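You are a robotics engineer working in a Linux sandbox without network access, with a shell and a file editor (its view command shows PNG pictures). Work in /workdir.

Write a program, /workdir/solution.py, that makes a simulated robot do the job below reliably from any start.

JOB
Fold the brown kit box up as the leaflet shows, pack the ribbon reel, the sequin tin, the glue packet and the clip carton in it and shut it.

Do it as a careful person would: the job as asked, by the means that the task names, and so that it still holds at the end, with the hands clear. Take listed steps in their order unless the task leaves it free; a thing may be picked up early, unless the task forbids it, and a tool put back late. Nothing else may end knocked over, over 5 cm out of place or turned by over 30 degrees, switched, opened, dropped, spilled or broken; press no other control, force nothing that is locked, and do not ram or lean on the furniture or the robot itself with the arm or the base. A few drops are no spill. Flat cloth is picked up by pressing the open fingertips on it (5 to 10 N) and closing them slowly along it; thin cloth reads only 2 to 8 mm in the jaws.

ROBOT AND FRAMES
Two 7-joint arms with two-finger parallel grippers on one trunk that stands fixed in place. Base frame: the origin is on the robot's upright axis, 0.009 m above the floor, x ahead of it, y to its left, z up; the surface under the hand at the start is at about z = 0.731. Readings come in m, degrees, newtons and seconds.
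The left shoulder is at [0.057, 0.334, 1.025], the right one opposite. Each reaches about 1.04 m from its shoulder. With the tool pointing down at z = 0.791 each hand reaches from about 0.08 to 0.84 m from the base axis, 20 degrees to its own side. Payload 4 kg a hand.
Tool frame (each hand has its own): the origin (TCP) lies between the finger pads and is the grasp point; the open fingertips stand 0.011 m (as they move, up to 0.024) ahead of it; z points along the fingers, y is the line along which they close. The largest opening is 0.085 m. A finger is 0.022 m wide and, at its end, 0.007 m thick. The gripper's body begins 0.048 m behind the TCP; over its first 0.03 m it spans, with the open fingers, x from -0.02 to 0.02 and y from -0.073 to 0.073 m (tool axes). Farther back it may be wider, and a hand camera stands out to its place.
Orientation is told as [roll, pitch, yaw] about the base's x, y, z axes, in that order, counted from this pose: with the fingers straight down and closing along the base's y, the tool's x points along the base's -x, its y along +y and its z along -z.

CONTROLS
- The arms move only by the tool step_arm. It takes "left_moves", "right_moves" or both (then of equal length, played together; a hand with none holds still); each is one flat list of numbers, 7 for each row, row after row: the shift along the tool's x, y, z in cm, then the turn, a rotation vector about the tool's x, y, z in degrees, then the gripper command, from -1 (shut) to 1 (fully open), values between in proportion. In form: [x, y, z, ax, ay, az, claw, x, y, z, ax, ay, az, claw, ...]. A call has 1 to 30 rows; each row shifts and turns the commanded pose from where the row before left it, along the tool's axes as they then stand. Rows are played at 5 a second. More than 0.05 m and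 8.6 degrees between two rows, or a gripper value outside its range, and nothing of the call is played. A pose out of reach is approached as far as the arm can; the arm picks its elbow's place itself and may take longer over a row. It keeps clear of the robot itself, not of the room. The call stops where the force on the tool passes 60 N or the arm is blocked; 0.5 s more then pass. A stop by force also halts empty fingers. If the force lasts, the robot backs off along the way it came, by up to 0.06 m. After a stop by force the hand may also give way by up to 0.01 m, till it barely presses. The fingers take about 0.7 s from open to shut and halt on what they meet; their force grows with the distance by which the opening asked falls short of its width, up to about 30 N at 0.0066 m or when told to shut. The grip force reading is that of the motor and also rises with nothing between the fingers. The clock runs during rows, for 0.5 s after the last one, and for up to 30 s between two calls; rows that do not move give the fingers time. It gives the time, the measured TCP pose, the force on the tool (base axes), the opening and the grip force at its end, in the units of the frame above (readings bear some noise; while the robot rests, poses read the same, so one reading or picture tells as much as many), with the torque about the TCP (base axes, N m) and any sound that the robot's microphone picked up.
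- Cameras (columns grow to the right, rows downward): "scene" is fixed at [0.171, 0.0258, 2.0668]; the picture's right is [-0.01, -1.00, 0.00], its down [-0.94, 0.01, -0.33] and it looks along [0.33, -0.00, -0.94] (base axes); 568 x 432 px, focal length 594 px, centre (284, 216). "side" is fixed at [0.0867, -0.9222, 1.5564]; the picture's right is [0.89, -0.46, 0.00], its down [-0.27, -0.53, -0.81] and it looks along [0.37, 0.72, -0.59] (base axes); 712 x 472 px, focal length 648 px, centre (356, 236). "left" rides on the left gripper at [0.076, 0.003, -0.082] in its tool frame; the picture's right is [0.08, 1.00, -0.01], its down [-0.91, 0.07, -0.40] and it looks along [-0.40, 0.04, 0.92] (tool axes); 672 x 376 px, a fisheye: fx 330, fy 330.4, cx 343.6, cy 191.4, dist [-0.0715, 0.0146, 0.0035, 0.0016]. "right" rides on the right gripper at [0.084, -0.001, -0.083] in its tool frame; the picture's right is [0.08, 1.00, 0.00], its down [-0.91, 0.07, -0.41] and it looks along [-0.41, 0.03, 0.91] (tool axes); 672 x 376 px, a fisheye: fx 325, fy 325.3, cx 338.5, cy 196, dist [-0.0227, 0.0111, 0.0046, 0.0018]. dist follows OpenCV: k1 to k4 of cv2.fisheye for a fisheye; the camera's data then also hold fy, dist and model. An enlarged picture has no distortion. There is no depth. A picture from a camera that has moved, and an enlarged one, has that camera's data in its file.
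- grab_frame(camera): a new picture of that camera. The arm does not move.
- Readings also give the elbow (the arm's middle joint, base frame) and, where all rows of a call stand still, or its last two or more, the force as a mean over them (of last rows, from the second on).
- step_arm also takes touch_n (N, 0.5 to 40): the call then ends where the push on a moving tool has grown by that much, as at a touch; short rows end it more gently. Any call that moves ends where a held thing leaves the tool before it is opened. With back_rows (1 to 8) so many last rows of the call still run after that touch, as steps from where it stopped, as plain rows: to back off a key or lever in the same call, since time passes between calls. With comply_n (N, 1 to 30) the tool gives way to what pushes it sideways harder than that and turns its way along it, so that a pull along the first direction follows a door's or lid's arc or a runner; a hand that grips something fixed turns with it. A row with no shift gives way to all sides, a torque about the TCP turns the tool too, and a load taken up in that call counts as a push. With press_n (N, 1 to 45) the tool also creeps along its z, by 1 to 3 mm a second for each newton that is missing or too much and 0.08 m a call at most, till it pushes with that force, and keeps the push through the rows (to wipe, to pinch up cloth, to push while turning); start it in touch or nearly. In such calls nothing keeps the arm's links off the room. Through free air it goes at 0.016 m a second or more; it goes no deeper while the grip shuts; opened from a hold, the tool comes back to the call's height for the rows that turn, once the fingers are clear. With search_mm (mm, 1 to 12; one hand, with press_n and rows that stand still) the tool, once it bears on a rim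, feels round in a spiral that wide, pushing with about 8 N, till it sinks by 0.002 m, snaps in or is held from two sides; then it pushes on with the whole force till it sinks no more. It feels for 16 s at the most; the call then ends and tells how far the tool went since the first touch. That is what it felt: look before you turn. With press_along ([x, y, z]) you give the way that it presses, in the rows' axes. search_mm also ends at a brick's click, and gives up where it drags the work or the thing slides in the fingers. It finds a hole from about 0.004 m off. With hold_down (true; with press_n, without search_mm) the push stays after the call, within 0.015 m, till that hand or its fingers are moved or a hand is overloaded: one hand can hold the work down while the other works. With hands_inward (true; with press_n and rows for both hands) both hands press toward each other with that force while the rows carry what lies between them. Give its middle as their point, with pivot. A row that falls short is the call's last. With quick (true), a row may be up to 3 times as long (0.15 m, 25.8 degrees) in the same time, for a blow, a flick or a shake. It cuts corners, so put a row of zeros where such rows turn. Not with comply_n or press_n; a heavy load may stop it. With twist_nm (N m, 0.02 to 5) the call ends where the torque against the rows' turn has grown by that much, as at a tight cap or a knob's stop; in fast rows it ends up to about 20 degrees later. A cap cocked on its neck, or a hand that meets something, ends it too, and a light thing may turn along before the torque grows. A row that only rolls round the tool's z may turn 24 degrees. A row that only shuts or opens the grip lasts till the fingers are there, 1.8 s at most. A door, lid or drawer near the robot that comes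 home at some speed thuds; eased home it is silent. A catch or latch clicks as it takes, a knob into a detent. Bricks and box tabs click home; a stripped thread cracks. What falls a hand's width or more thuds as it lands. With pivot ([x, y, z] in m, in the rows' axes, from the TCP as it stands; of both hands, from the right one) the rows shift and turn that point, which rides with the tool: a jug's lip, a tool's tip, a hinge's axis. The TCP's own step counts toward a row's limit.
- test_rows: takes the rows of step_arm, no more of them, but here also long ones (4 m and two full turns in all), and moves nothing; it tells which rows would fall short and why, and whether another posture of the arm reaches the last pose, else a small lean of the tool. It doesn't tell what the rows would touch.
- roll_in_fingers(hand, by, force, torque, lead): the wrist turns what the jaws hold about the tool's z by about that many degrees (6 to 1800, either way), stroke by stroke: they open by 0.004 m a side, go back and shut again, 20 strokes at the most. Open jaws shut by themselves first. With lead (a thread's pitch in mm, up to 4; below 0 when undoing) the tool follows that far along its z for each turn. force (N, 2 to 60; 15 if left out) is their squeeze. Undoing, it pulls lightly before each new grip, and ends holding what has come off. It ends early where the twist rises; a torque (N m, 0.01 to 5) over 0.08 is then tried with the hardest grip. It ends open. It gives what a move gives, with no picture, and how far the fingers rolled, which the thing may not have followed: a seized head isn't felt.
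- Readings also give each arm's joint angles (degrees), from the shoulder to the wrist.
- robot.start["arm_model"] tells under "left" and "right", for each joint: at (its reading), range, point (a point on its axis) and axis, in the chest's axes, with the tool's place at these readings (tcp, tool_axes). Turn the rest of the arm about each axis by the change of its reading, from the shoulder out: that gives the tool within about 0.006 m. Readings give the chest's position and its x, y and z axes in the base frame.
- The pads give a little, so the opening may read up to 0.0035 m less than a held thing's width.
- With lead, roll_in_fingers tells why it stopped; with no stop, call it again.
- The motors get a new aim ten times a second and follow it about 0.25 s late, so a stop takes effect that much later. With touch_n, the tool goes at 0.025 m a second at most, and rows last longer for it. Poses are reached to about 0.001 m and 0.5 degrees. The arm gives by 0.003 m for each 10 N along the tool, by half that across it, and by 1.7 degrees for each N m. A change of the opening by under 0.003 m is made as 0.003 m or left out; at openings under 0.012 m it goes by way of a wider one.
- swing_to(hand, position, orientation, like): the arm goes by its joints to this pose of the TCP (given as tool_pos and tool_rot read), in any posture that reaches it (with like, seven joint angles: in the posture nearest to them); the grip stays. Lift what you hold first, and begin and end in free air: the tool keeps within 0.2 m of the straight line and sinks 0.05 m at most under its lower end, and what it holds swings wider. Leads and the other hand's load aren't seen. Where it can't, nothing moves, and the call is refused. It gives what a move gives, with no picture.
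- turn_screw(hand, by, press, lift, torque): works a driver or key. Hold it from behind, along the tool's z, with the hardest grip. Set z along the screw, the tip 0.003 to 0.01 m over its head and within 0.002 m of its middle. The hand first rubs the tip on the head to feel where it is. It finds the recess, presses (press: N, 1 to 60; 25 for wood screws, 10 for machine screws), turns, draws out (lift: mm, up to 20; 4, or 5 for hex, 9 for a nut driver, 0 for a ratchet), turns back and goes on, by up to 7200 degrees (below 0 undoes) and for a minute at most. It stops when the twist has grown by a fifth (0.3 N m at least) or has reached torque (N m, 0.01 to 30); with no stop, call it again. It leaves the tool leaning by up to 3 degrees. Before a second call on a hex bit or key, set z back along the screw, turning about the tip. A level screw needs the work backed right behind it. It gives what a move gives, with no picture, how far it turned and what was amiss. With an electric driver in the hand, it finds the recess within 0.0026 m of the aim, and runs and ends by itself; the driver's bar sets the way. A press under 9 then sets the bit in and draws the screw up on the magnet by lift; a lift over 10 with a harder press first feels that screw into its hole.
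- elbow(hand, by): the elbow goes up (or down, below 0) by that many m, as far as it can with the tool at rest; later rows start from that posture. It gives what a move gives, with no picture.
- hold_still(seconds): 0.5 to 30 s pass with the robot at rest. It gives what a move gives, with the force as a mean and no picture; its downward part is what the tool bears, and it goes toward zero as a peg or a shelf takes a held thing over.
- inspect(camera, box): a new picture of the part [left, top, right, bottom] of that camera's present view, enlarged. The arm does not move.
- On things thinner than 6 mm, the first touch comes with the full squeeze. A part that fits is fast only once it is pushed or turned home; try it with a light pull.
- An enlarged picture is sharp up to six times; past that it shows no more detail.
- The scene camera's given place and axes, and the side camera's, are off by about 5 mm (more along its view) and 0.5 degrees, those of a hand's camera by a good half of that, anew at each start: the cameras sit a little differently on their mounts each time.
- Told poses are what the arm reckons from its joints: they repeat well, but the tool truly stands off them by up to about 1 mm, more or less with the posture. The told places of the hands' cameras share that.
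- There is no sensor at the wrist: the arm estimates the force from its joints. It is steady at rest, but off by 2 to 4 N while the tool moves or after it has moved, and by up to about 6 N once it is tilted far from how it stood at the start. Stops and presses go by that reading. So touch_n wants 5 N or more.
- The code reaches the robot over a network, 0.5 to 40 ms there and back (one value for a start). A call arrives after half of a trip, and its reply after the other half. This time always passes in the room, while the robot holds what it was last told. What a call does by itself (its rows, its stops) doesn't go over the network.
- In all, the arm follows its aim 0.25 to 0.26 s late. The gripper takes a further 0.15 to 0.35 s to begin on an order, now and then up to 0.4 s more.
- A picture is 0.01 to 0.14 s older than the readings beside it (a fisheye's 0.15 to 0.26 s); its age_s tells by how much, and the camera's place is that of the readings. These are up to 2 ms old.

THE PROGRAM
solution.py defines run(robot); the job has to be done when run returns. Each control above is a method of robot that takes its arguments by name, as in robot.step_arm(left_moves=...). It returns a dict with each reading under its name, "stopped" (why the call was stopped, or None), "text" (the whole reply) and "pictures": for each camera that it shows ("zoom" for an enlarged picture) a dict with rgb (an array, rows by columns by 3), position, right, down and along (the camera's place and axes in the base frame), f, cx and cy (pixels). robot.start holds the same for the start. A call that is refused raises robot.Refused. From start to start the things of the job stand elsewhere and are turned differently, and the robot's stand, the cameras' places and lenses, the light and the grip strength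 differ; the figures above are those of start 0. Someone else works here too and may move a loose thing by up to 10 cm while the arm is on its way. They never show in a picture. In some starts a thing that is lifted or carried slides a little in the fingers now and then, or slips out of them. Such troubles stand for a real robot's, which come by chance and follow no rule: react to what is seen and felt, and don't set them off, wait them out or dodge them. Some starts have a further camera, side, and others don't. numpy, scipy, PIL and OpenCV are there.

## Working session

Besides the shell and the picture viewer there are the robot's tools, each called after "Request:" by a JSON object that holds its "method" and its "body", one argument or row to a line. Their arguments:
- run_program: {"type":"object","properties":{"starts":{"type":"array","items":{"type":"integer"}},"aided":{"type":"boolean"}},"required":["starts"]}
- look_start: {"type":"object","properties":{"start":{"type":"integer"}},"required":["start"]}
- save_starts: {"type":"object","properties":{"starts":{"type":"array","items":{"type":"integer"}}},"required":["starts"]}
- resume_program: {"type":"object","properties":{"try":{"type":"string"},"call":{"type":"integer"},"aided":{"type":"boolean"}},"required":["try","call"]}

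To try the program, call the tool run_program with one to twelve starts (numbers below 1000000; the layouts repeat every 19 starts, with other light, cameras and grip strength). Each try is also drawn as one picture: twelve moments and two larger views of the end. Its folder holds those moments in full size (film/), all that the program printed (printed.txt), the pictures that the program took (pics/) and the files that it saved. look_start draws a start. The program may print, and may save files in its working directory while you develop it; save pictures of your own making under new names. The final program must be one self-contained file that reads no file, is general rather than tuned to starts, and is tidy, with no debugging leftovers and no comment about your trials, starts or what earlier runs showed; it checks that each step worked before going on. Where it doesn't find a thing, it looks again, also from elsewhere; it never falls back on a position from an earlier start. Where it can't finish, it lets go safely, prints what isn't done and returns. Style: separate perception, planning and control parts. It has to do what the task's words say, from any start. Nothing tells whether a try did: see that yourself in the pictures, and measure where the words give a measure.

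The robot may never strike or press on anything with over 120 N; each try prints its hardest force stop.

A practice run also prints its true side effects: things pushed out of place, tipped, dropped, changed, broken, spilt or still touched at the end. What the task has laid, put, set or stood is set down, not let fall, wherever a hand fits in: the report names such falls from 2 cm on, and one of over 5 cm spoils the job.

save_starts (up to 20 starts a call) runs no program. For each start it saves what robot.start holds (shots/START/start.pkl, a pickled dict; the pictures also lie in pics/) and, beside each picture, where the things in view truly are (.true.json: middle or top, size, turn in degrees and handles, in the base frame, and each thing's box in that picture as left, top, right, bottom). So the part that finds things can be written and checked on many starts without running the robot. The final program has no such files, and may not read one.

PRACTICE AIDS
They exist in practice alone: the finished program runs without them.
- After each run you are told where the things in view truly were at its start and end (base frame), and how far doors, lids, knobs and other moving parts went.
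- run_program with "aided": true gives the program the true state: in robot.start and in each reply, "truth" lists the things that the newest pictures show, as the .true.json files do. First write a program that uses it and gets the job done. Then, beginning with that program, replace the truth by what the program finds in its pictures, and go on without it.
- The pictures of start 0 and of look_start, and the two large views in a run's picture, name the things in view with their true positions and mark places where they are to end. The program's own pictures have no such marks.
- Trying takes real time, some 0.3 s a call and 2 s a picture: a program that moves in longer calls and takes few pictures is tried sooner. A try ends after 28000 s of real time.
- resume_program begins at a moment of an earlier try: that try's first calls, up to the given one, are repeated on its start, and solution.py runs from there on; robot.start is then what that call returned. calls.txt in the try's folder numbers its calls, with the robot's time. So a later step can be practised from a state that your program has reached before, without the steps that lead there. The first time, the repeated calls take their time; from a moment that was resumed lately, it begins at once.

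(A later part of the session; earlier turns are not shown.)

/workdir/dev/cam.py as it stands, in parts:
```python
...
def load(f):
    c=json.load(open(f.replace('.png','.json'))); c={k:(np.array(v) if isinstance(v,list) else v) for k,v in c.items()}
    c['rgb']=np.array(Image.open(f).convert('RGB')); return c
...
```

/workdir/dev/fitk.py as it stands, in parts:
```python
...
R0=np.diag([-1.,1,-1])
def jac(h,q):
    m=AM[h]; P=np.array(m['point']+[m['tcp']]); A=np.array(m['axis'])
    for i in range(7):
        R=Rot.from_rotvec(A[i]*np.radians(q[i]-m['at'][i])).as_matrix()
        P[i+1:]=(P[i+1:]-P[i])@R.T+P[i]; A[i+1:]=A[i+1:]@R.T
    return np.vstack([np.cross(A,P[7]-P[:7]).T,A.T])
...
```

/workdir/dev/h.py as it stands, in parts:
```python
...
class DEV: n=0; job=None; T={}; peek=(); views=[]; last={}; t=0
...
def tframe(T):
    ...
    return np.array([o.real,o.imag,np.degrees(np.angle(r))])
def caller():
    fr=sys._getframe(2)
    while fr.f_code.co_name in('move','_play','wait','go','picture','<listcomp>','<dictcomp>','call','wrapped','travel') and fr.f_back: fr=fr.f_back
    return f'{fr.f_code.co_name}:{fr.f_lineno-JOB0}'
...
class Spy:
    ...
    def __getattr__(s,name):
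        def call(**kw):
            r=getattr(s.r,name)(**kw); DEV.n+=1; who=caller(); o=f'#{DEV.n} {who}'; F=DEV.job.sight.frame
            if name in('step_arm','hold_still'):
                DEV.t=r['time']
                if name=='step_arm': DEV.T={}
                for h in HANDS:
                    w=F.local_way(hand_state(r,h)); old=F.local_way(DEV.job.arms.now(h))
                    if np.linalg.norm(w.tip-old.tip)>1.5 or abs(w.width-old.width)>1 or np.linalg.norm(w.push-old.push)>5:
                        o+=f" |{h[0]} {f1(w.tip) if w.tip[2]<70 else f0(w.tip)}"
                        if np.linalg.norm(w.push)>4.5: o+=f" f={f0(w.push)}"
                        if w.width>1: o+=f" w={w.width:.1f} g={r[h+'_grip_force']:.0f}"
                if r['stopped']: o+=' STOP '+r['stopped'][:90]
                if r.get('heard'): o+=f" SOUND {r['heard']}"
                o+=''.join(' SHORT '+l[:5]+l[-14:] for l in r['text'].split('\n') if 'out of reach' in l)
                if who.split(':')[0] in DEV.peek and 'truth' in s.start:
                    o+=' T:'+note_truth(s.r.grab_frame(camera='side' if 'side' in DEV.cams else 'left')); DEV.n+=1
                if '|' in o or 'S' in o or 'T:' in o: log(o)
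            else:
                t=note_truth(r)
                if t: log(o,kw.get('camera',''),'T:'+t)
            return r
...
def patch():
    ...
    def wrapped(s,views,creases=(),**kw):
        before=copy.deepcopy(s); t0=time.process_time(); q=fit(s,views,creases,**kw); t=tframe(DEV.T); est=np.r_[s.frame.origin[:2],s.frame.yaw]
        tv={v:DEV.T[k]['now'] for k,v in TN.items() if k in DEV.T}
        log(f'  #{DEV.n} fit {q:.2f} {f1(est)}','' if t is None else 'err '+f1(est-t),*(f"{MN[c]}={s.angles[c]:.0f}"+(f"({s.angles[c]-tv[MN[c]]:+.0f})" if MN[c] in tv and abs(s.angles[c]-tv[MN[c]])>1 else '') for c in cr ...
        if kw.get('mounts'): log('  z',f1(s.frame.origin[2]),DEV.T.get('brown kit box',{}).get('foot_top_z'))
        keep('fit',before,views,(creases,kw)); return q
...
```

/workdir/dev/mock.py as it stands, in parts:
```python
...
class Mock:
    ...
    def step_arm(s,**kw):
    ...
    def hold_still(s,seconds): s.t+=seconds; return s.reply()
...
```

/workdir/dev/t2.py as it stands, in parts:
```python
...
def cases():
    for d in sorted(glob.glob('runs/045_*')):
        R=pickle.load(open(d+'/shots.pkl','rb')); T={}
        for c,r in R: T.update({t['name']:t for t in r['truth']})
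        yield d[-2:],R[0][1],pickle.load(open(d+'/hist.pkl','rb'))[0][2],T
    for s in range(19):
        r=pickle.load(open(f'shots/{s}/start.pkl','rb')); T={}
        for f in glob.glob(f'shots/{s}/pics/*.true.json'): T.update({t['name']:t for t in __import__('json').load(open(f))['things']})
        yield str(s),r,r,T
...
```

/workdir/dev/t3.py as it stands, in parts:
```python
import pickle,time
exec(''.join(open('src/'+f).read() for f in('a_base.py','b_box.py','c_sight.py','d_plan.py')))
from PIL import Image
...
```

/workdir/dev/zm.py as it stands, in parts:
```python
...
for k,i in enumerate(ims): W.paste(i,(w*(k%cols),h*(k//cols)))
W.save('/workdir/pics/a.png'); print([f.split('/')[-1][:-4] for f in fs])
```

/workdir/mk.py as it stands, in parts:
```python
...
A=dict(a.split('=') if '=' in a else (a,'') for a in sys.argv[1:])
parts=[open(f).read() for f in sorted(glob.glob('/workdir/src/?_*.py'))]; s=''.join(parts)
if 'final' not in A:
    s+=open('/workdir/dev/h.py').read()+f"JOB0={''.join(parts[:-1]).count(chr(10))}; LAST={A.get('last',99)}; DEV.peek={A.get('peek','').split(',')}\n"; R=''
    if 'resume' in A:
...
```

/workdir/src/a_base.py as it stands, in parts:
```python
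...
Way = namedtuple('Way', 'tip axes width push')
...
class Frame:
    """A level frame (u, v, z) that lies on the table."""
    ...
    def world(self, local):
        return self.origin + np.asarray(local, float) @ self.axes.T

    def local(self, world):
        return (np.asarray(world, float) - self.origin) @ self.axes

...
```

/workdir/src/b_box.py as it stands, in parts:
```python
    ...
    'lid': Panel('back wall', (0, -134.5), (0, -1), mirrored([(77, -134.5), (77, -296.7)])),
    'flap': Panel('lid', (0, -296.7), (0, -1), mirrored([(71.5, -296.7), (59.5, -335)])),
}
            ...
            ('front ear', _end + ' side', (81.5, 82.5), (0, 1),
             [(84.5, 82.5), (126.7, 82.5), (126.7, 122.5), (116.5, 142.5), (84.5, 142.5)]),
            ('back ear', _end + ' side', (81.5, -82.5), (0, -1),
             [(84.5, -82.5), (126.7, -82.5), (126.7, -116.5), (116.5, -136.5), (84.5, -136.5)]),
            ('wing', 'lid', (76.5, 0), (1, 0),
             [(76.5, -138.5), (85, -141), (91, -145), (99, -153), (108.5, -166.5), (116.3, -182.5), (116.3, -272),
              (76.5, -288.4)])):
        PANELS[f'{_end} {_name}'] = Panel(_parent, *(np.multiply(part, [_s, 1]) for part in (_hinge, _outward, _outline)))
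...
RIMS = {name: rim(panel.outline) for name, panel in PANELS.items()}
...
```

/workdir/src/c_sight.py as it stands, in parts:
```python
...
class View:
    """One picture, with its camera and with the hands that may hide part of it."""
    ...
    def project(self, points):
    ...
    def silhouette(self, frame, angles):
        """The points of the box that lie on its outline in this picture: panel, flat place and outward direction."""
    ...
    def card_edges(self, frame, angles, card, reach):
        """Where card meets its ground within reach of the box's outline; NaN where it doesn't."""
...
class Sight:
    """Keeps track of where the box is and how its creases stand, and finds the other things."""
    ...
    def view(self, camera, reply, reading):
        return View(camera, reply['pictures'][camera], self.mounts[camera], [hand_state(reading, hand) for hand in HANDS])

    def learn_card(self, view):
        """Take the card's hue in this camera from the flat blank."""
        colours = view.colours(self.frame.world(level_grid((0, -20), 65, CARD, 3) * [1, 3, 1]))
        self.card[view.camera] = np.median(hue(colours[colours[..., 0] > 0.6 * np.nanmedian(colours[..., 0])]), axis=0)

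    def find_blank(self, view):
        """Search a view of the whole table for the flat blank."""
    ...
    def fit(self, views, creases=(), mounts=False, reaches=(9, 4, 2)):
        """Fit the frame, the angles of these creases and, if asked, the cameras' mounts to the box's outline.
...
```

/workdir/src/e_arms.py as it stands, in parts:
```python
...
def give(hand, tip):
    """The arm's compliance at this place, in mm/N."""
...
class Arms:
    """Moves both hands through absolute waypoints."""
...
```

```bash
cd /workdir
python3 - <<'P'
s=open('dev/h.py').read()
s=s.replace("            r=getattr(s.r,name)(**kw); DEV.n+=1;","            if DEV.n>900: raise SystemExit('call budget')\n            r=getattr(s.r,name)(**kw); DEV.n+=1;")
s=s.replace("' SHORT '+l[:5]+l[-14:]","' SHORT '+l[:5]+l[l.find(':'):]")
open('dev/h.py','w').write(s)
P
cat dev/fitk.py dev/fitk2.py; awk '/#73 /{f=1} f' runs/046_start13/log.txt | grep "fit\|lift:151" | head -14 | cut -c1-130
cat > solution.py <<'E'
import numpy as np
def run(robot):
    r=robot.hold_still(seconds=0.5)
    for k in r:
        if 'elbow' in k or 'joint a' in k or 'tool_' in k: print(k,np.round(r[k],3).tolist())
    t=robot.test_rows(right_moves=[0,3,0,0,0,0,0]*3); print(t['text'])
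    r=robot.step_arm(right_moves=[0,3,0,0,0,0,0]*3); print([l for l in r['text'].split('\n') if 'reach' in l or 'stop' in l],r['right_tool_pos'])
    r=robot.elbow(hand='left',by=-0.15); print(r['left_elbow'],r['left_tool_pos'],r['time'],[l for l in r['text'].split('\n') if not l.startswith(('left_','right_','chest'))])
    t=robot.test_rows(right_moves=[0,3,0,0,0,0,0]*3); print(t['text'])
E
sed -n 152,159p runs/046_start2/calls.txt
```

```text
import pickle,sys,numpy as np
from scipy.spatial.transform import Rotation as Rot
from scipy.optimize import nnls
AM=pickle.load(open('shots/0/start.pkl','rb'))['arm_model']
R0=np.diag([-1.,1,-1])
def jac(h,q):
    m=AM[h]; P=np.array(m['point']+[m['tcp']]); A=np.array(m['axis'])
    for i in range(7):
        R=Rot.from_rotvec(A[i]*np.radians(q[i]-m['at'][i])).as_matrix()
        P[i+1:]=(P[i+1:]-P[i])@R.T+P[i]; A[i+1:]=A[i+1:]@R.T
    return np.vstack([np.cross(A,P[7]-P[:7]).T,A.T])
if __name__=='__main__':
    D=[]
    for f in sys.argv[1:]:
        for tag,cmd,r in pickle.load(open(f,'rb')):
            for h in cmd:
                R=Rot.from_euler('xyz',r[h+'_tool_rot'],degrees=True).as_matrix()@R0
                e=np.r_[np.array(r[h+'_tool_pos'])-cmd[h][0],Rot.from_matrix(R@cmd[h][1].T).as_rotvec()]
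                W=np.r_[r[h+'_wrist_force'],r[h+'_ft_torque']]
                D.append((h,tag,e,W,jac(h,r[h+'_joint angles'])))
    w=np.array([1,1,1,.3,.3,.3])*1000
    A=np.vstack([(J*(J.T@W))*w[:,None] for h,t,e,W,J in D]); y=np.concatenate([e*w for h,t,e,W,J in D])
    c,_=nnls(A,y); print('K',np.round(1/np.maximum(c,1e-9)), 'rms',np.std(A@c-y))
    np.set_printoptions(precision=1,suppress=True,linewidth=200)
    for h,t,e,W,J in sorted(D,key=lambda d:d[0]):
        p=J@(c*(J.T@W)); print(h[0],t,e[:3]*1000,np.degrees(e[3:]),'F',W[:3],W[3:],'pred',p[:3]*1000,np.degrees(p[3:]))
import pickle,sys,numpy as np
sys.path.insert(0,'dev')
from fitk import *
SH={'left':np.array([.057,.334,1.025]),'right':np.array([.057,-.334,1.025])}
np.set_printoptions(precision=2,suppress=True,linewidth=200)
for f in sys.argv[1:]:
  for h in SH:
    E=[];Fs=[];rs=[]
    for tag,cmd,r in pickle.load(open(f,'rb')):
        p=np.array(r[h+'_tool_pos']); o=(p-SH[h])*[1,1,0]; rs.append(np.linalg.norm(o)); o/=rs[-1]; A=np.c_[o,np.cross([0,0,1],o),[0,0,1]]
        E.append((p-cmd[h][0])@A*1000); Fs.append(np.array(r[h+'_wrist_force'])@A); J=jac(h,r[h+'_joint angles'])
    E=np.array(E);Fs=np.array(Fs)
    K=np.linalg.lstsq(np.c_[E,np.ones(len(E))],Fs,rcond=None)[0]
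    print(f,h,'reach',np.mean(rs).round(2),'bias',K[3]); print(np.c_[np.linalg.inv(K[:3].T),A.T@(J[:3]/[1000,1000,1000,1000,200,200,200])@J[:3].T@A*1000])
#73 lift:151 |l 87.2,21.5,32.4 |r -2.5,-32.2,3.1 f=-1,2,-18
#74 lift:151 |l 148.9,19.6,53.1
  #80 fit 0.88 408.0,-74.3,-12.7 err 0.3,0.9,-0.0 S+=54(+54) S-=84(+1)
  #87 fit 0.87 407.9,-74.4,-12.7 err 0.5,0.5,0.1 S+=59(+59) S-=84(+1)
  #94 fit 0.89 407.5,-74.1,-12.8 err 0.1,0.8,-0.0 S+=59(+59) S-=84(+1)
  #101 fit 0.87 407.7,-74.1,-12.8 err 0.4,0.6,0.1 S+=59(+59) S-=84(+1)
152 228.7 s step_arm
153 228.7 s grab_frame
154 230.4 s step_arm
155 231.7 s step_arm
156 231.8 s grab_frame
157 236.8 s step_arm
158 236.9 s grab_frame
159 239.4 s step_arm
```

Request:
{"method": "resume_program", "body": {
  "try": "046_start2",
  "call": 157
}}

```text
start 2: the program ran to its end; ended at 243 s after 5 calls; force stops 0; side effects: kit box inner is still touched; picture: runs/047_start2/film.png
truly, at the start (base frame, m): brown kit box middle [0.464, 0.129, 0.75], turned 139.0 degrees; ribbon reel middle [0.392, 0.374, 0.757], turned -100.0 degrees; brown kit box inside top [0.463, 0.127, 0.751], turned 139.0 degrees; sequin tin middle [0.503, 0.413, 0.758], turned -72.0 degrees; glue packet middle [0.439, -0.256, 0.758], turned -85.0 degrees; clip carton middle [0.59, -0.278, 0.757], turned -80.0 degrees; brown kit box left back ear middle [0.472, -0.024, 0.75], turned to 0.0 degrees (shut 90.0, open 0.0); brown kit box left lid wing middle [0.393, -0.1, 0.75], turned to 0.0 degrees (shut 90.0, open 0.0); brown kit box left side middle [0.544, 0.06, 0.75], turned to -0.0 degrees (shut 90.0, open 0.0); brown kit box right front ear middle [0.457, 0.283, 0.75], turned to -0.0 degrees (shut 90.0, open 0.0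); brown kit box inner wall middle [0.572, 0.254, 0.75], turned to 0.0 degrees (shut 90.0, open 0.0); brown kit box back wall middle [0.392, 0.045, 0.75], turned to -0.0 degrees (shut 90.0, open 0.0); brown kit box lid middle [0.323, -0.035, 0.75], turned to -0.0 degrees (shut 90.0, open 0.0); brown kit box wall top middle [0.554, 0.233, 0.75], turned to -0.0 degrees (shut 90.0, open 0.0); brown kit box front wall middle [0.536, 0.213, 0.75], turned to -0.0 degrees (shut 90.0, open 0.0); brown kit box lid flap middle [0.257, -0.112, 0.75], turned to -0.0 degrees (shut 90.0, open 0.0)
truly, at the end (base frame, m): brown kit box middle [0.475, 0.137, 0.75], turned 173.0 degrees; ribbon reel middle [0.392, 0.374, 0.757], turned -100.0 degrees; brown kit box inside top [0.475, 0.135, 0.751], turned 173.0 degrees; sequin tin middle [0.503, 0.413, 0.758], turned -72.0 degrees; glue packet middle [0.439, -0.256, 0.758], turned -85.0 degrees; clip carton middle [0.59, -0.278, 0.757], turned -80.0 degrees; brown kit box left front ear middle [0.539, 0.213, 0.776], turned to 89.6 degrees (shut 90.0, open 0.0); brown kit box inner wall middle [0.483, 0.204, 0.789], turned to 120.7 degrees (shut 90.0, open 0.0); brown kit box wall top middle [0.486, 0.223, 0.801], turned to 9.2 degrees (shut 90.0, open 0.0); brown kit box front wall middle [0.486, 0.223, 0.774], turned to 89.7 degrees (shut 90.0, open 0.0); brown kit box left side middle [0.558, 0.127, 0.774], turned to 84.5 degrees (shut 90.0, open 0.0); brown kit box right side middle [0.392, 0.147, 0.774], turned to 84.5 degrees (shut 90.0, open 0.0); brown kit box right front ear middle [0.431, 0.226, 0.776], turned to 89.6 degrees (shut 90.0, open 0.0); brown kit box right back ear middle [0.408, 0.059, 0.776], turned to 83.8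 degrees (shut 90.0, open 0.0); brown kit box left back ear middle [0.521, 0.042, 0.776], turned to 79.0 degrees (shut 90.0, open 0.0); brown kit box back wall middle [0.461, 0.027, 0.75], turned to -0.0 degrees (shut 90.0, open 0.0)
truly, parts that move: brown kit box left back ear turns from 90 (shut) to 0 (open) degrees: 0 at the start, -7.3 to 154.4 on the way, 79 at the end; brown kit box left lid wing turns from 90 (shut) to 0 (open) degrees: 0 at the start, 0 to 0.1 on the way, 0.1 at the end; brown kit box left side turns from 90 (shut) to 0 (open) degrees: -0 at the start, -0 to 138 on the way, 84.5 at the end; brown kit box right front ear turns from 90 (shut) to 0 (open) degrees: -0 at the start, -7.5 to 162.9 on the way, 89.6 at the end; brown kit box inner wall turns from 90 (shut) to 0 (open) degrees: 0 at the start, 0 to 120.7 on the way, 120.7 at the end; brown kit box back wall turns from 90 (shut) to 0 (open) degrees: -0 at the start, -0 to -0 on the way, -0 at the end; brown kit box lid turns from 90 (shut) to 0 (open) degrees: -0 at the start, -0 to -0 on the way, -0 at the end; brown kit box wall top turns from 90 (shut) to 0 (open) degrees: -0 at the start, -0.2 to 14.6 on the way, 9.2 at the end
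left_tool_pos [0.529, 0.186, 0.812]
left_tool_rot [0.1, -6.9, 172.6]
left_joint angles [27.8, 44.7, 19.7, 88.2, -17.3, 57.1, 5.2]
left_elbow [0.326, 0.196, 1.322]
right_tool_pos [0.425, 0.133, 0.862]
right_tool_rot [-0.1, -7.9, -7.0]
right_joint angles [69.1, 46.2, 26.0, 75.7, -13.8, 57.7, 129.0]
right_elbow [0.175, -0.047, 1.314]
right hand would fall short: row 1, 2, 3 (row 1: the arm would meet the other arm; short by 0.03 m and 0.0 degrees; no clear posture reaches the last pose from here; it does with the tool turned by [15.0, -2.0, 2.0] degrees about the base axes)
['right hand out of reach, approached as far as the arm can: row 1 (row 1: the arm would meet the other arm; short by 0.03 m and 0.0 degrees)'] [0.4249, 0.1339, 0.862]
[0.4299, 0.4599, 1.1781] [0.5284, 0.1876, 0.8094] 243.0 ['time: 243.0']
every row is in reach
```

```bash
cd /workdir && cat > dev/v.py <<'E'
import pickle,glob,sys,copy,time,os
exec(''.join(open('/workdir/src/'+f).read() for f in('a_base.py','b_box.py','c_sight.py','d_plan.py')))
_h=open('/workdir/dev/h.py').read(); exec(_h[_h.index('def f1'):_h.index('def caller')])
from PIL import Image
np.set_printoptions(precision=1,suppress=True,linewidth=200)
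def records(d):
    f=open(d+'/views.pkl','rb')
    while True:
        try: kind,n,st,vs,args,T=pickle.load(f)
        except Exception: return
        S=Sight(); vars(S).update(st); S.frame=Frame(*st['frame'])
        yield kind,n,S,[View(c,l,S.mounts[c],[Way(*h) for h in hs]) for c,l,hs in vs],args,T
def draw(S,v,reach=2):
    im=v.rgb.astype(np.uint8).copy(); n,p,N,px=v.silhouette(S.frame,S.angles); e=v.card_edges(S.frame,S.angles,S.card[v.camera],reach)[3]-np.sum(px*N,1)
    for q,x in zip(px,e): cv2.circle(im,tuple(np.round(q).astype(int).tolist()),1,(0,0,255) if np.isnan(x) else (0,255,0) if abs(x)<2 else (255,0,0),-1)
    return im,e,n,p
def show(ims,cols=2):
    h=max(i.shape[0] for i in ims); w=max(i.shape[1] for i in ims); W=np.zeros((h*-(-len(ims)//cols),w*min(cols,len(ims)),3),np.uint8)
    for k,i in enumerate(ims): W[k//cols*h:k//cols*h+i.shape[0],k%cols*w:k%cols*w+i.shape[1]]=i
    Image.fromarray(W).save('/workdir/pics/a.png')
E
cat > /tmp/a.py <<'E'
exec(open('/workdir/dev/v.py').read())
for d in sorted(glob.glob('runs/046_*')):
    for kind,n,S,V,args,T in records(d):
        if kind=='fit' and n in(25,49):
            S.fit(V,args[0],**args[1]); t=tframe(T); print(d[-2:],n,np.r_[S.frame.origin[:2],S.frame.yaw]-t,{k:S.frame.local(np.array(v['pivot'])*1000)[:2].round(1).tolist() for k,v in T.items() if 'pivot' in v and 'ear' not in k})
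        if n>49: break
E
python3 /tmp/a.py | cut -c1-330 | head -4; python3 - <<'P'
import sys,glob; sys.path.insert(0,'dev')
from fitk import *
D=[]
for f in glob.glob('runs/0[234]*/hist.pkl'):
    for tag,cmd,r in pickle.load(open(f,'rb')):
        for h in cmd:
            R=Rot.from_euler('xyz',r[h+'_tool_rot'],degrees=True).as_matrix()@R0
            e=np.r_[np.array(r[h+'_tool_pos'])-cmd[h][0],Rot.from_matrix(R@cmd[h][1].T).as_rotvec()]; W=np.r_[r[h+'_wrist_force'],r[h+'_ft_torque']]
            if np.linalg.norm(W[:3])>9 and not r['stopped'] and 0.002<np.linalg.norm(e[:3])<.03: D.append((h,e,W,jac(h,r[h+'_joint angles']),np.array(r[h+'_tool_pos'])*1000,R))
exec(''.join(open('src/'+f).read() for f in('a_base.py','e_arms.py')))
y=np.concatenate([d[1][:3] for d in D])*1000
print(len(D),'simple',np.std((np.concatenate([give(h,p)@W[:3] for h,e,W,J,p,R in D])-y).reshape(-1,3),0))
def W2(W,R): return np.r_[W[:3],np.cross(.024*R[:,2],W[:3])]
A=np.vstack([np.c_[(J*(J.T@W2(W,R)))[:3]*1000,W[:3]] for h,e,W,J,p,R in D])
for M in(np.eye(8),np.array([[1,1,1,1,0,0,0,0],[0,0,0,0,1,1,1,0]]).T,np.array([[1,1,0,0,0,0,0,0],[0,0,1,1,0,0,0,0],[0,0,0,0,1,1,1,0]]).T):
    c=nnls(A@M,y)[0]; print(np.round(1/np.maximum(c,1e-6)),np.std((A@M@c-y).reshape(-1,3),0))
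P
```

```text
t0 25 [ 1.3 -2.6 -0.3] {'lid': [-0.6, -132.0], 'front wall': [-1.8, 89.2], 'left lid wing': [76.7, -213.2], 'right lid wing': [-77.5, -214.0], 'lid flap': [0.7, -295.1], 'wall top': [-2.2, 137.3], 'back wall': [-1.0, -83.9], 'left side': [79.7, 3.3], 'right side': [-82.5, 2.0]}
t0 49 [ 0.5  0.2 -0.4] {'back wall': [0.1, -86.7], 'left side': [81.1, 0.6], 'front wall': [-1.1, 86.4], 'right side': [-82.1, -0.9], 'wall top': [-1.5, 134.5], 'inner wall': [-2.2, 141.5]}
13 25 [ 0.2 -2.6 -0.1] {'lid': [0.1, -131.4], 'front wall': [-0.5, 89.3], 'left lid wing': [77.2, -213.2], 'right lid wing': [-77.3, -214.2], 'lid flap': [-0.2, -295.0], 'back wall': [0.1, -84.2], 'wall top': [-0.5, 137.5], 'left side': [81.1, 2.9], 'right side': [-82.4, 2.2]}
13 49 [0.1 0.4 0.1] {'back wall': [0.1, -86.7], 'left side': [81.5, -0.6], 'right side': [-82.0, -0.2], 'front wall': [0.3, 86.0], 'wall top': [0.2, 134.3], 'inner wall': [-0.2, 140.4]}
457 simple [1.69146316 1.41082771 1.31274018]
[8.600e+02 6.780e+02 1.820e+03 3.762e+03 4.110e+02 4.460e+02 1.000e+06
 6.000e+00] [0.9223894  0.80832874 0.86526762]
[7.02e+02 1.00e+06] [1.26409473 2.97364359 1.41198418]
[ 513. 7556.  226.] [1.03813201 0.91689124 1.40342079]
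```

```bash
cd /workdir && cat > /tmp/a.py <<'E'
exec(open('/workdir/dev/v.py').read()); ims=[]
for d in sorted(glob.glob('runs/046_*')):
    for kind,n,S,V,args,T in records(d):
        if kind=='fit' and n in(25,):
            t=tframe(T); print(d[-2:],S.mounts['left'],S.mounts['right'],S.frame.origin[2].round(1),T['brown kit box']['foot_top_z'] if 'brown kit box' in T else '')
            for v in V:
                S.fit([v]); o=f'   {v.camera} {np.r_[S.frame.origin[:2],S.frame.yaw]-t}'
                S.frame=Frame(*t[:2],S.frame.origin[2],t[2]); im,e,nm,p=draw(S,v,6); ims.append(im)
                print(o,{str(k).replace('near','n').replace('far','f'):round(float(np.nanmedian(e[nm==k])),1) for k in sorted(set(nm)) if (nm==k).sum()>8})
        if n>25: break
show(ims[:2])
E
python3 /tmp/a.py
```

```text
t0 [ 1.8 -2.8  2.8 -0.1 -0.3  0.4] [-2.1  0.4  0.2 -0.1 -0.2  0.3] 730.6 [0.731, 0.734]
   left [ 1.6 -0.4 -0.5] {'f back ear': 0.5, 'f front ear': 2.1, 'f side': 1.0, 'n back ear': -1.1, 'n front ear': -3.6, 'n side': -2.5}
   right [ 0.8 -2.7 -0.2] {'f back ear': 1.4, 'f side': 0.1, 'f wing': -0.3, 'flap': 0.6, 'n back ear': 0.5, 'n side': -1.0, 'n wing': -0.5}
13 [ 2.4 -0.8  3.6  0.4  0.1  0. ] [-3.4 -1.2 -1.2  0.2 -0.2 -0.1] 746.4 [0.746, 0.749]
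   left [ 0.5 -0.1 -0.1] {'f back ear': 0.1, 'f front ear': 1.0, 'f side': 0.4, 'n back ear': -0.1, 'n front ear': -0.5, 'n side': -0.6}
   right [-0.  -2.7 -0.1] {'f back ear': 0.5, 'f side': 0.0, 'f wing': -0.4, 'n back ear': 0.6, 'n side': -0.4, 'n wing': -0.4}
t2 [ 0.4  1.3 -1.9 -0.1 -0.1 -0.2] [ 1.   1.3 -8.2 -0.   0.   0.2] 748.0 [0.748, 0.751]
   left [-0.2  0.4  0.3] {'f back ear': 0.1, 'f front ear': -0.5, 'f side': -0.5, 'n back ear': 0.0, 'n front ear': 0.6, 'n side': 0.1}
   right [-2.8 -1.6  0.4] {'f back ear': 1.1, 'f side': -0.4, 'f wing': 0.5, 'n back ear': 2.0, 'n side': 0.9, 'n wing': -2.1}
t5 [ 1.3  2.4  2.5 -0.2  0.2 -0.4] [-0.2  1.4  1.9  0.2  0.1 -0.3] 730.7 [0.731, 0.734]
   left [-0.5 -0.4  0.1] {'f back ear': 0.0, 'f front ear': -0.5, 'f side': -0.6, 'n back ear': 0.1, 'n front ear': 0.3, 'n side': 0.0}
   right [-1.6 -2.3  0.2] {'f back ear': 0.6, 'f wing': 0.1, 'n back ear': 1.6, 'n wing': -0.9}
```

View /workdir/pics/a.png

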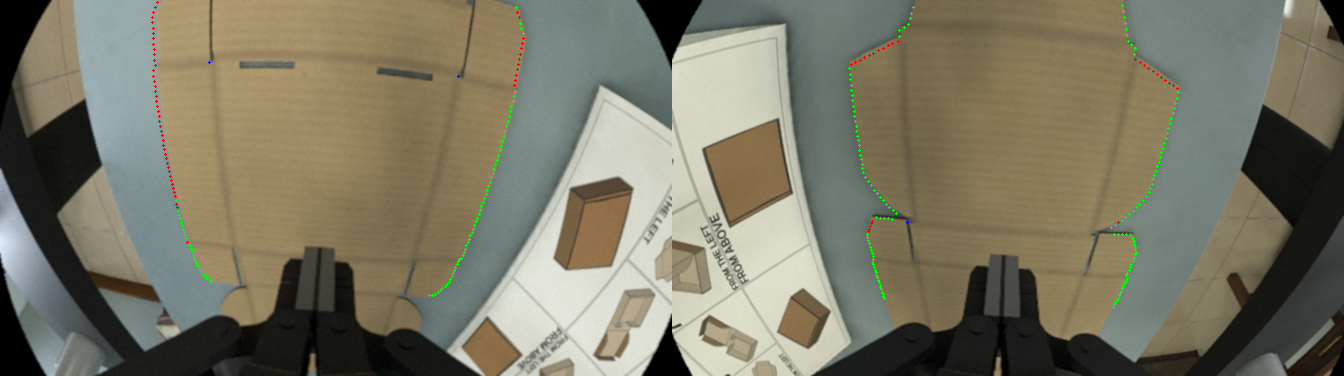

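```bash
cd /workdir && cat > dev/outl.py <<'E'
exec(open('/workdir/dev/v.py').read()); import collections; acc=collections.defaultdict(list)
def cases():
    for d in sorted(glob.glob('runs/045_*')):
        R=pickle.load(open(d+'/shots.pkl','rb')); T={}
        for c,r in R: T.update({t['name'].replace('brown kit box ',''):t for t in r['truth']})
        b=T['brown kit box']; S=Sight(); H=pickle.load(open(d+'/hist.pkl','rb')); V=[S.view(c,r,H[max(i-1,0)//2][2]) for i,(c,r) in enumerate(R)]
        S.find_blank(V[0]); S.frame=Frame(*S.frame.origin[:2],(sum(b['foot_top_z'])+b['centre'][2])/3*1000-1.5,S.frame.yaw)
        for v in V[3:5]: S.learn_card(v)
        yield S,[V[0]]+V[3:],tframe(T)
for S,V,t in cases():
    S.fit(V,mounts=True,reaches=(25,12,5,2)); print(np.r_[S.frame.origin[:2],S.frame.yaw]-t,end=' ')
    for v in V[1:]:
        nm,p,N,seen=v.card_edges(S.frame,S.angles,S.card[v.camera],3); px=v.project(S.frame.world(p)); e=seen-np.sum(px*N,1)
        for k,q,n,x,a in zip(nm,p,N,e,px):
            i=np.linalg.norm(RIMS[k][0][:,:2]-q[:2],axis=1).argmin(); o=RIMS[k][1][i]; sc=(v.project(S.frame.world(q+o))-a)@n
            acc[(k.replace('near ','').replace('far ',''),round(abs(q[0])),round(q[1]))].append(x/sc)
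last=None
for k in sorted(acc,key=lambda k:(k[0],-abs(k[2]),k[1])):
    if len(acc[k])>12 and abs(np.nanmedian(acc[k]))>float(sys.argv[1]):
        if k[0]!=last: print('\n'+k[0],end=': '); last=k[0]
        print(f'{k[1]},{k[2]}:{np.nanmedian(acc[k]):.1f}',end=' ')
E
python3 dev/outl.py 0.35
```

```text
[ 0.4 -1.9  0.3] [-0.2 -1.5 -0.1] [-0.2 -0.1  0.3] [-0.3 -1.2  0. ] [ 0.1 -0.4  0.2] [-0.2 -1.1 -0. ] [-0.   0.7 -0. ] [-1.8 -3.2 -0.1] 
back ear: 90,-136:0.5 117,-135:0.5 119,-132:0.5 121,-128:0.5 122,-125:0.6 124,-122:0.5 127,-85:0.4 
flap: 61,-329:0.4 62,-325:0.4 
front ear: 86,142:0.9 90,142:0.6 94,142:0.5 98,142:0.6 102,142:0.6 106,142:0.5 110,142:0.8 114,142:0.4 117,141:0.5 119,138:0.6 121,134:0.5 122,131:0.5 124,128:0.4 126,124:0.4 127,84:0.6 
front wall: 80,134:0.6 
inner wall: 28,188:0.4 26,187:0.4 78,143:-0.4 
lid: 75,-297:-0.8 
side: 129,-80:-0.4 
wing: 78,-288:1.0 82,-286:0.9 86,-285:1.0 89,-283:1.0 93,-282:1.1 96,-280:1.1 100,-279:1.3 104,-277:1.3 107,-276:1.3 111,-274:1.3 114,-273:1.1 115,-180:-0.4 113,-176:-0.6 111,-172:-0.6 109,-168:-0.7 107,-165:-0.7 105,-161:-0.7 103,-158:-0.5 100,-155:-0.6 98,-152:-0.6 95,-149:-0.5 92,-146:-0.6 90,-144:-1.0 
```

```bash
cd /workdir && sed -i 's/(116.3, -272),/(116.3, -274.8),/; s/(76.5, -288.4)/(76.5, -290.7)/' src/b_box.py && python3 dev/outl.py 0.3
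```

```text
[ 0.5 -2.   0.4] [ 1.3 -2.4 -0.1] [-0.1  0.1  0.3] [-0.3 -1.   0. ] [-0.   0.3  0.2] [-0.4 -0.7 -0.1] [ 0.  1. -0.] [-1.8 -1.6 -0.1] 
back ear: 90,-136:0.8 94,-136:0.6 98,-136:0.4 102,-136:0.5 106,-136:0.5 110,-136:0.4 114,-136:0.5 117,-135:0.7 119,-132:0.7 121,-128:0.7 122,-125:0.7 124,-122:0.6 126,-118:0.6 127,-85:0.5 
flap: 14,-335:0.4 22,-335:0.4 38,-335:0.5 46,-335:0.4 50,-335:0.5 54,-335:0.5 60,-333:0.5 61,-329:0.6 62,-325:0.6 64,-322:0.5 65,-318:0.5 66,-314:0.3 
front ear: 86,142:0.6 90,142:0.5 94,142:0.5 98,142:0.5 102,142:0.5 106,142:0.5 110,142:0.5 114,142:0.4 117,141:0.5 119,138:0.5 121,134:0.5 122,131:0.5 124,128:0.4 127,84:0.6 
front wall: 80,134:0.5 
lid: 71,-297:1.0 
wing: 78,-290:-0.4 82,-289:-1.0 86,-287:-1.0 89,-286:-0.8 93,-284:-1.0 96,-283:-0.7 100,-281:-0.7 104,-280:-0.9 107,-278:-0.7 111,-277:-0.6 114,-276:-0.9 115,-180:-0.6 113,-176:-0.6 111,-172:-0.6 109,-168:-0.8 107,-165:-0.8 105,-161:-0.6 103,-158:-0.6 100,-155:-0.6 98,-152:-0.7 95,-149:-0.6 92,-146:-0.7 90,-144:-1.3 
```

```bash
cd /workdir && grep -h "SOUND" runs/046_start0/log.txt | cut -c150-260; python3 - <<'P'
import pickle
print(pickle.load(open('shots/0/start.pkl','rb'))['arm_model']['left'])
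s=open('src/b_box.py').read()
s=s.replace("[(76.5, -138.5), (85, -141), (91, -145), (99, -153), (108.5, -166.5), (116.3, -182.5), (116.3, -274.8),\n              (76.5, -290.7)]","[(76.5, -138.5), (85, -141.5), (91, -146), (99, -154), (108.5, -168), (116.3, -184), (116.3, -274),\n              (76.5, -290)]")
s=s.replace("(126.7, 122.5), (116.5, 142.5), (84.5, 142.5)","(126.7, 123.5), (116.7, 143), (84.5, 143)").replace("(126.7, -116.5), (116.5, -136.5), (84.5, -136.5)","(126.7, -117.5), (117, -137), (84.5, -137)").replace("(59.5, -335)","(60, -335.4)")
open('src/b_box.py','w').write(s)
P
python3 dev/outl.py 0.4
```

```text
ose is now the SOUND click, click T: B=82 C=98 S+=89 S-=89
{'at': [-40.03, 33.7, -75.09, 93.45, 33.18, 78.8, 140.51], 'range': [[-175.0, 175.0], [-126.0, 126.0], [-175.0, 175.0], [2.0, 145.0], [-175.0, 175.0], [-117.0, 117.0], [-175.0, 175.0]], 'point': [[0.06, 0.33, -0.1284], [0.0565, 0.3341, 0.0], [0.1418, 0.4141, 0.175], [0.2283, 0.4846, 0.3535], [0.3835, 0.3502, 0.3168], [0.4638, 0.2841, 0.2964], [0.464, 0.284, 0.1289]], 'axis': [[0.0, 0.0, -1.0], [-0.6432, 0.7657, 0.0], [0.4248, 0.3568, 0.832], [0.4502, 0.7141, -0.5362], [0.7584, -0.6227, -0.1925], [0.6347, 0.7727, 0.001], [0.002, -0.0003, -1.0]], 'slides': [False, False, False, False, False, False, False], 'tcp': [0.4643, 0.2839, -0.0131], 'tool_axes': [[-1.0, -0.0016, -0.002], [-0.0016, 1.0, -0.0003], [0.002, -0.0003, -1.0]]}
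[ 0.2 -0.7  0.3] [ 1.5 -1.4 -0.1] [-0.   0.3  0.3] [-0.3 -1.1  0. ] [0.  0.1 0.2] [ 0.3 -1.9  0. ] [ 0.1  1.  -0. ] [-1.  -1.  -0.1] 
back ear: 127,-84:0.6 
front ear: 127,85:0.7 
front wall: 80,134:0.6 
inner wall: 28,188:0.4 
wing: 90,-145:-0.6 
```

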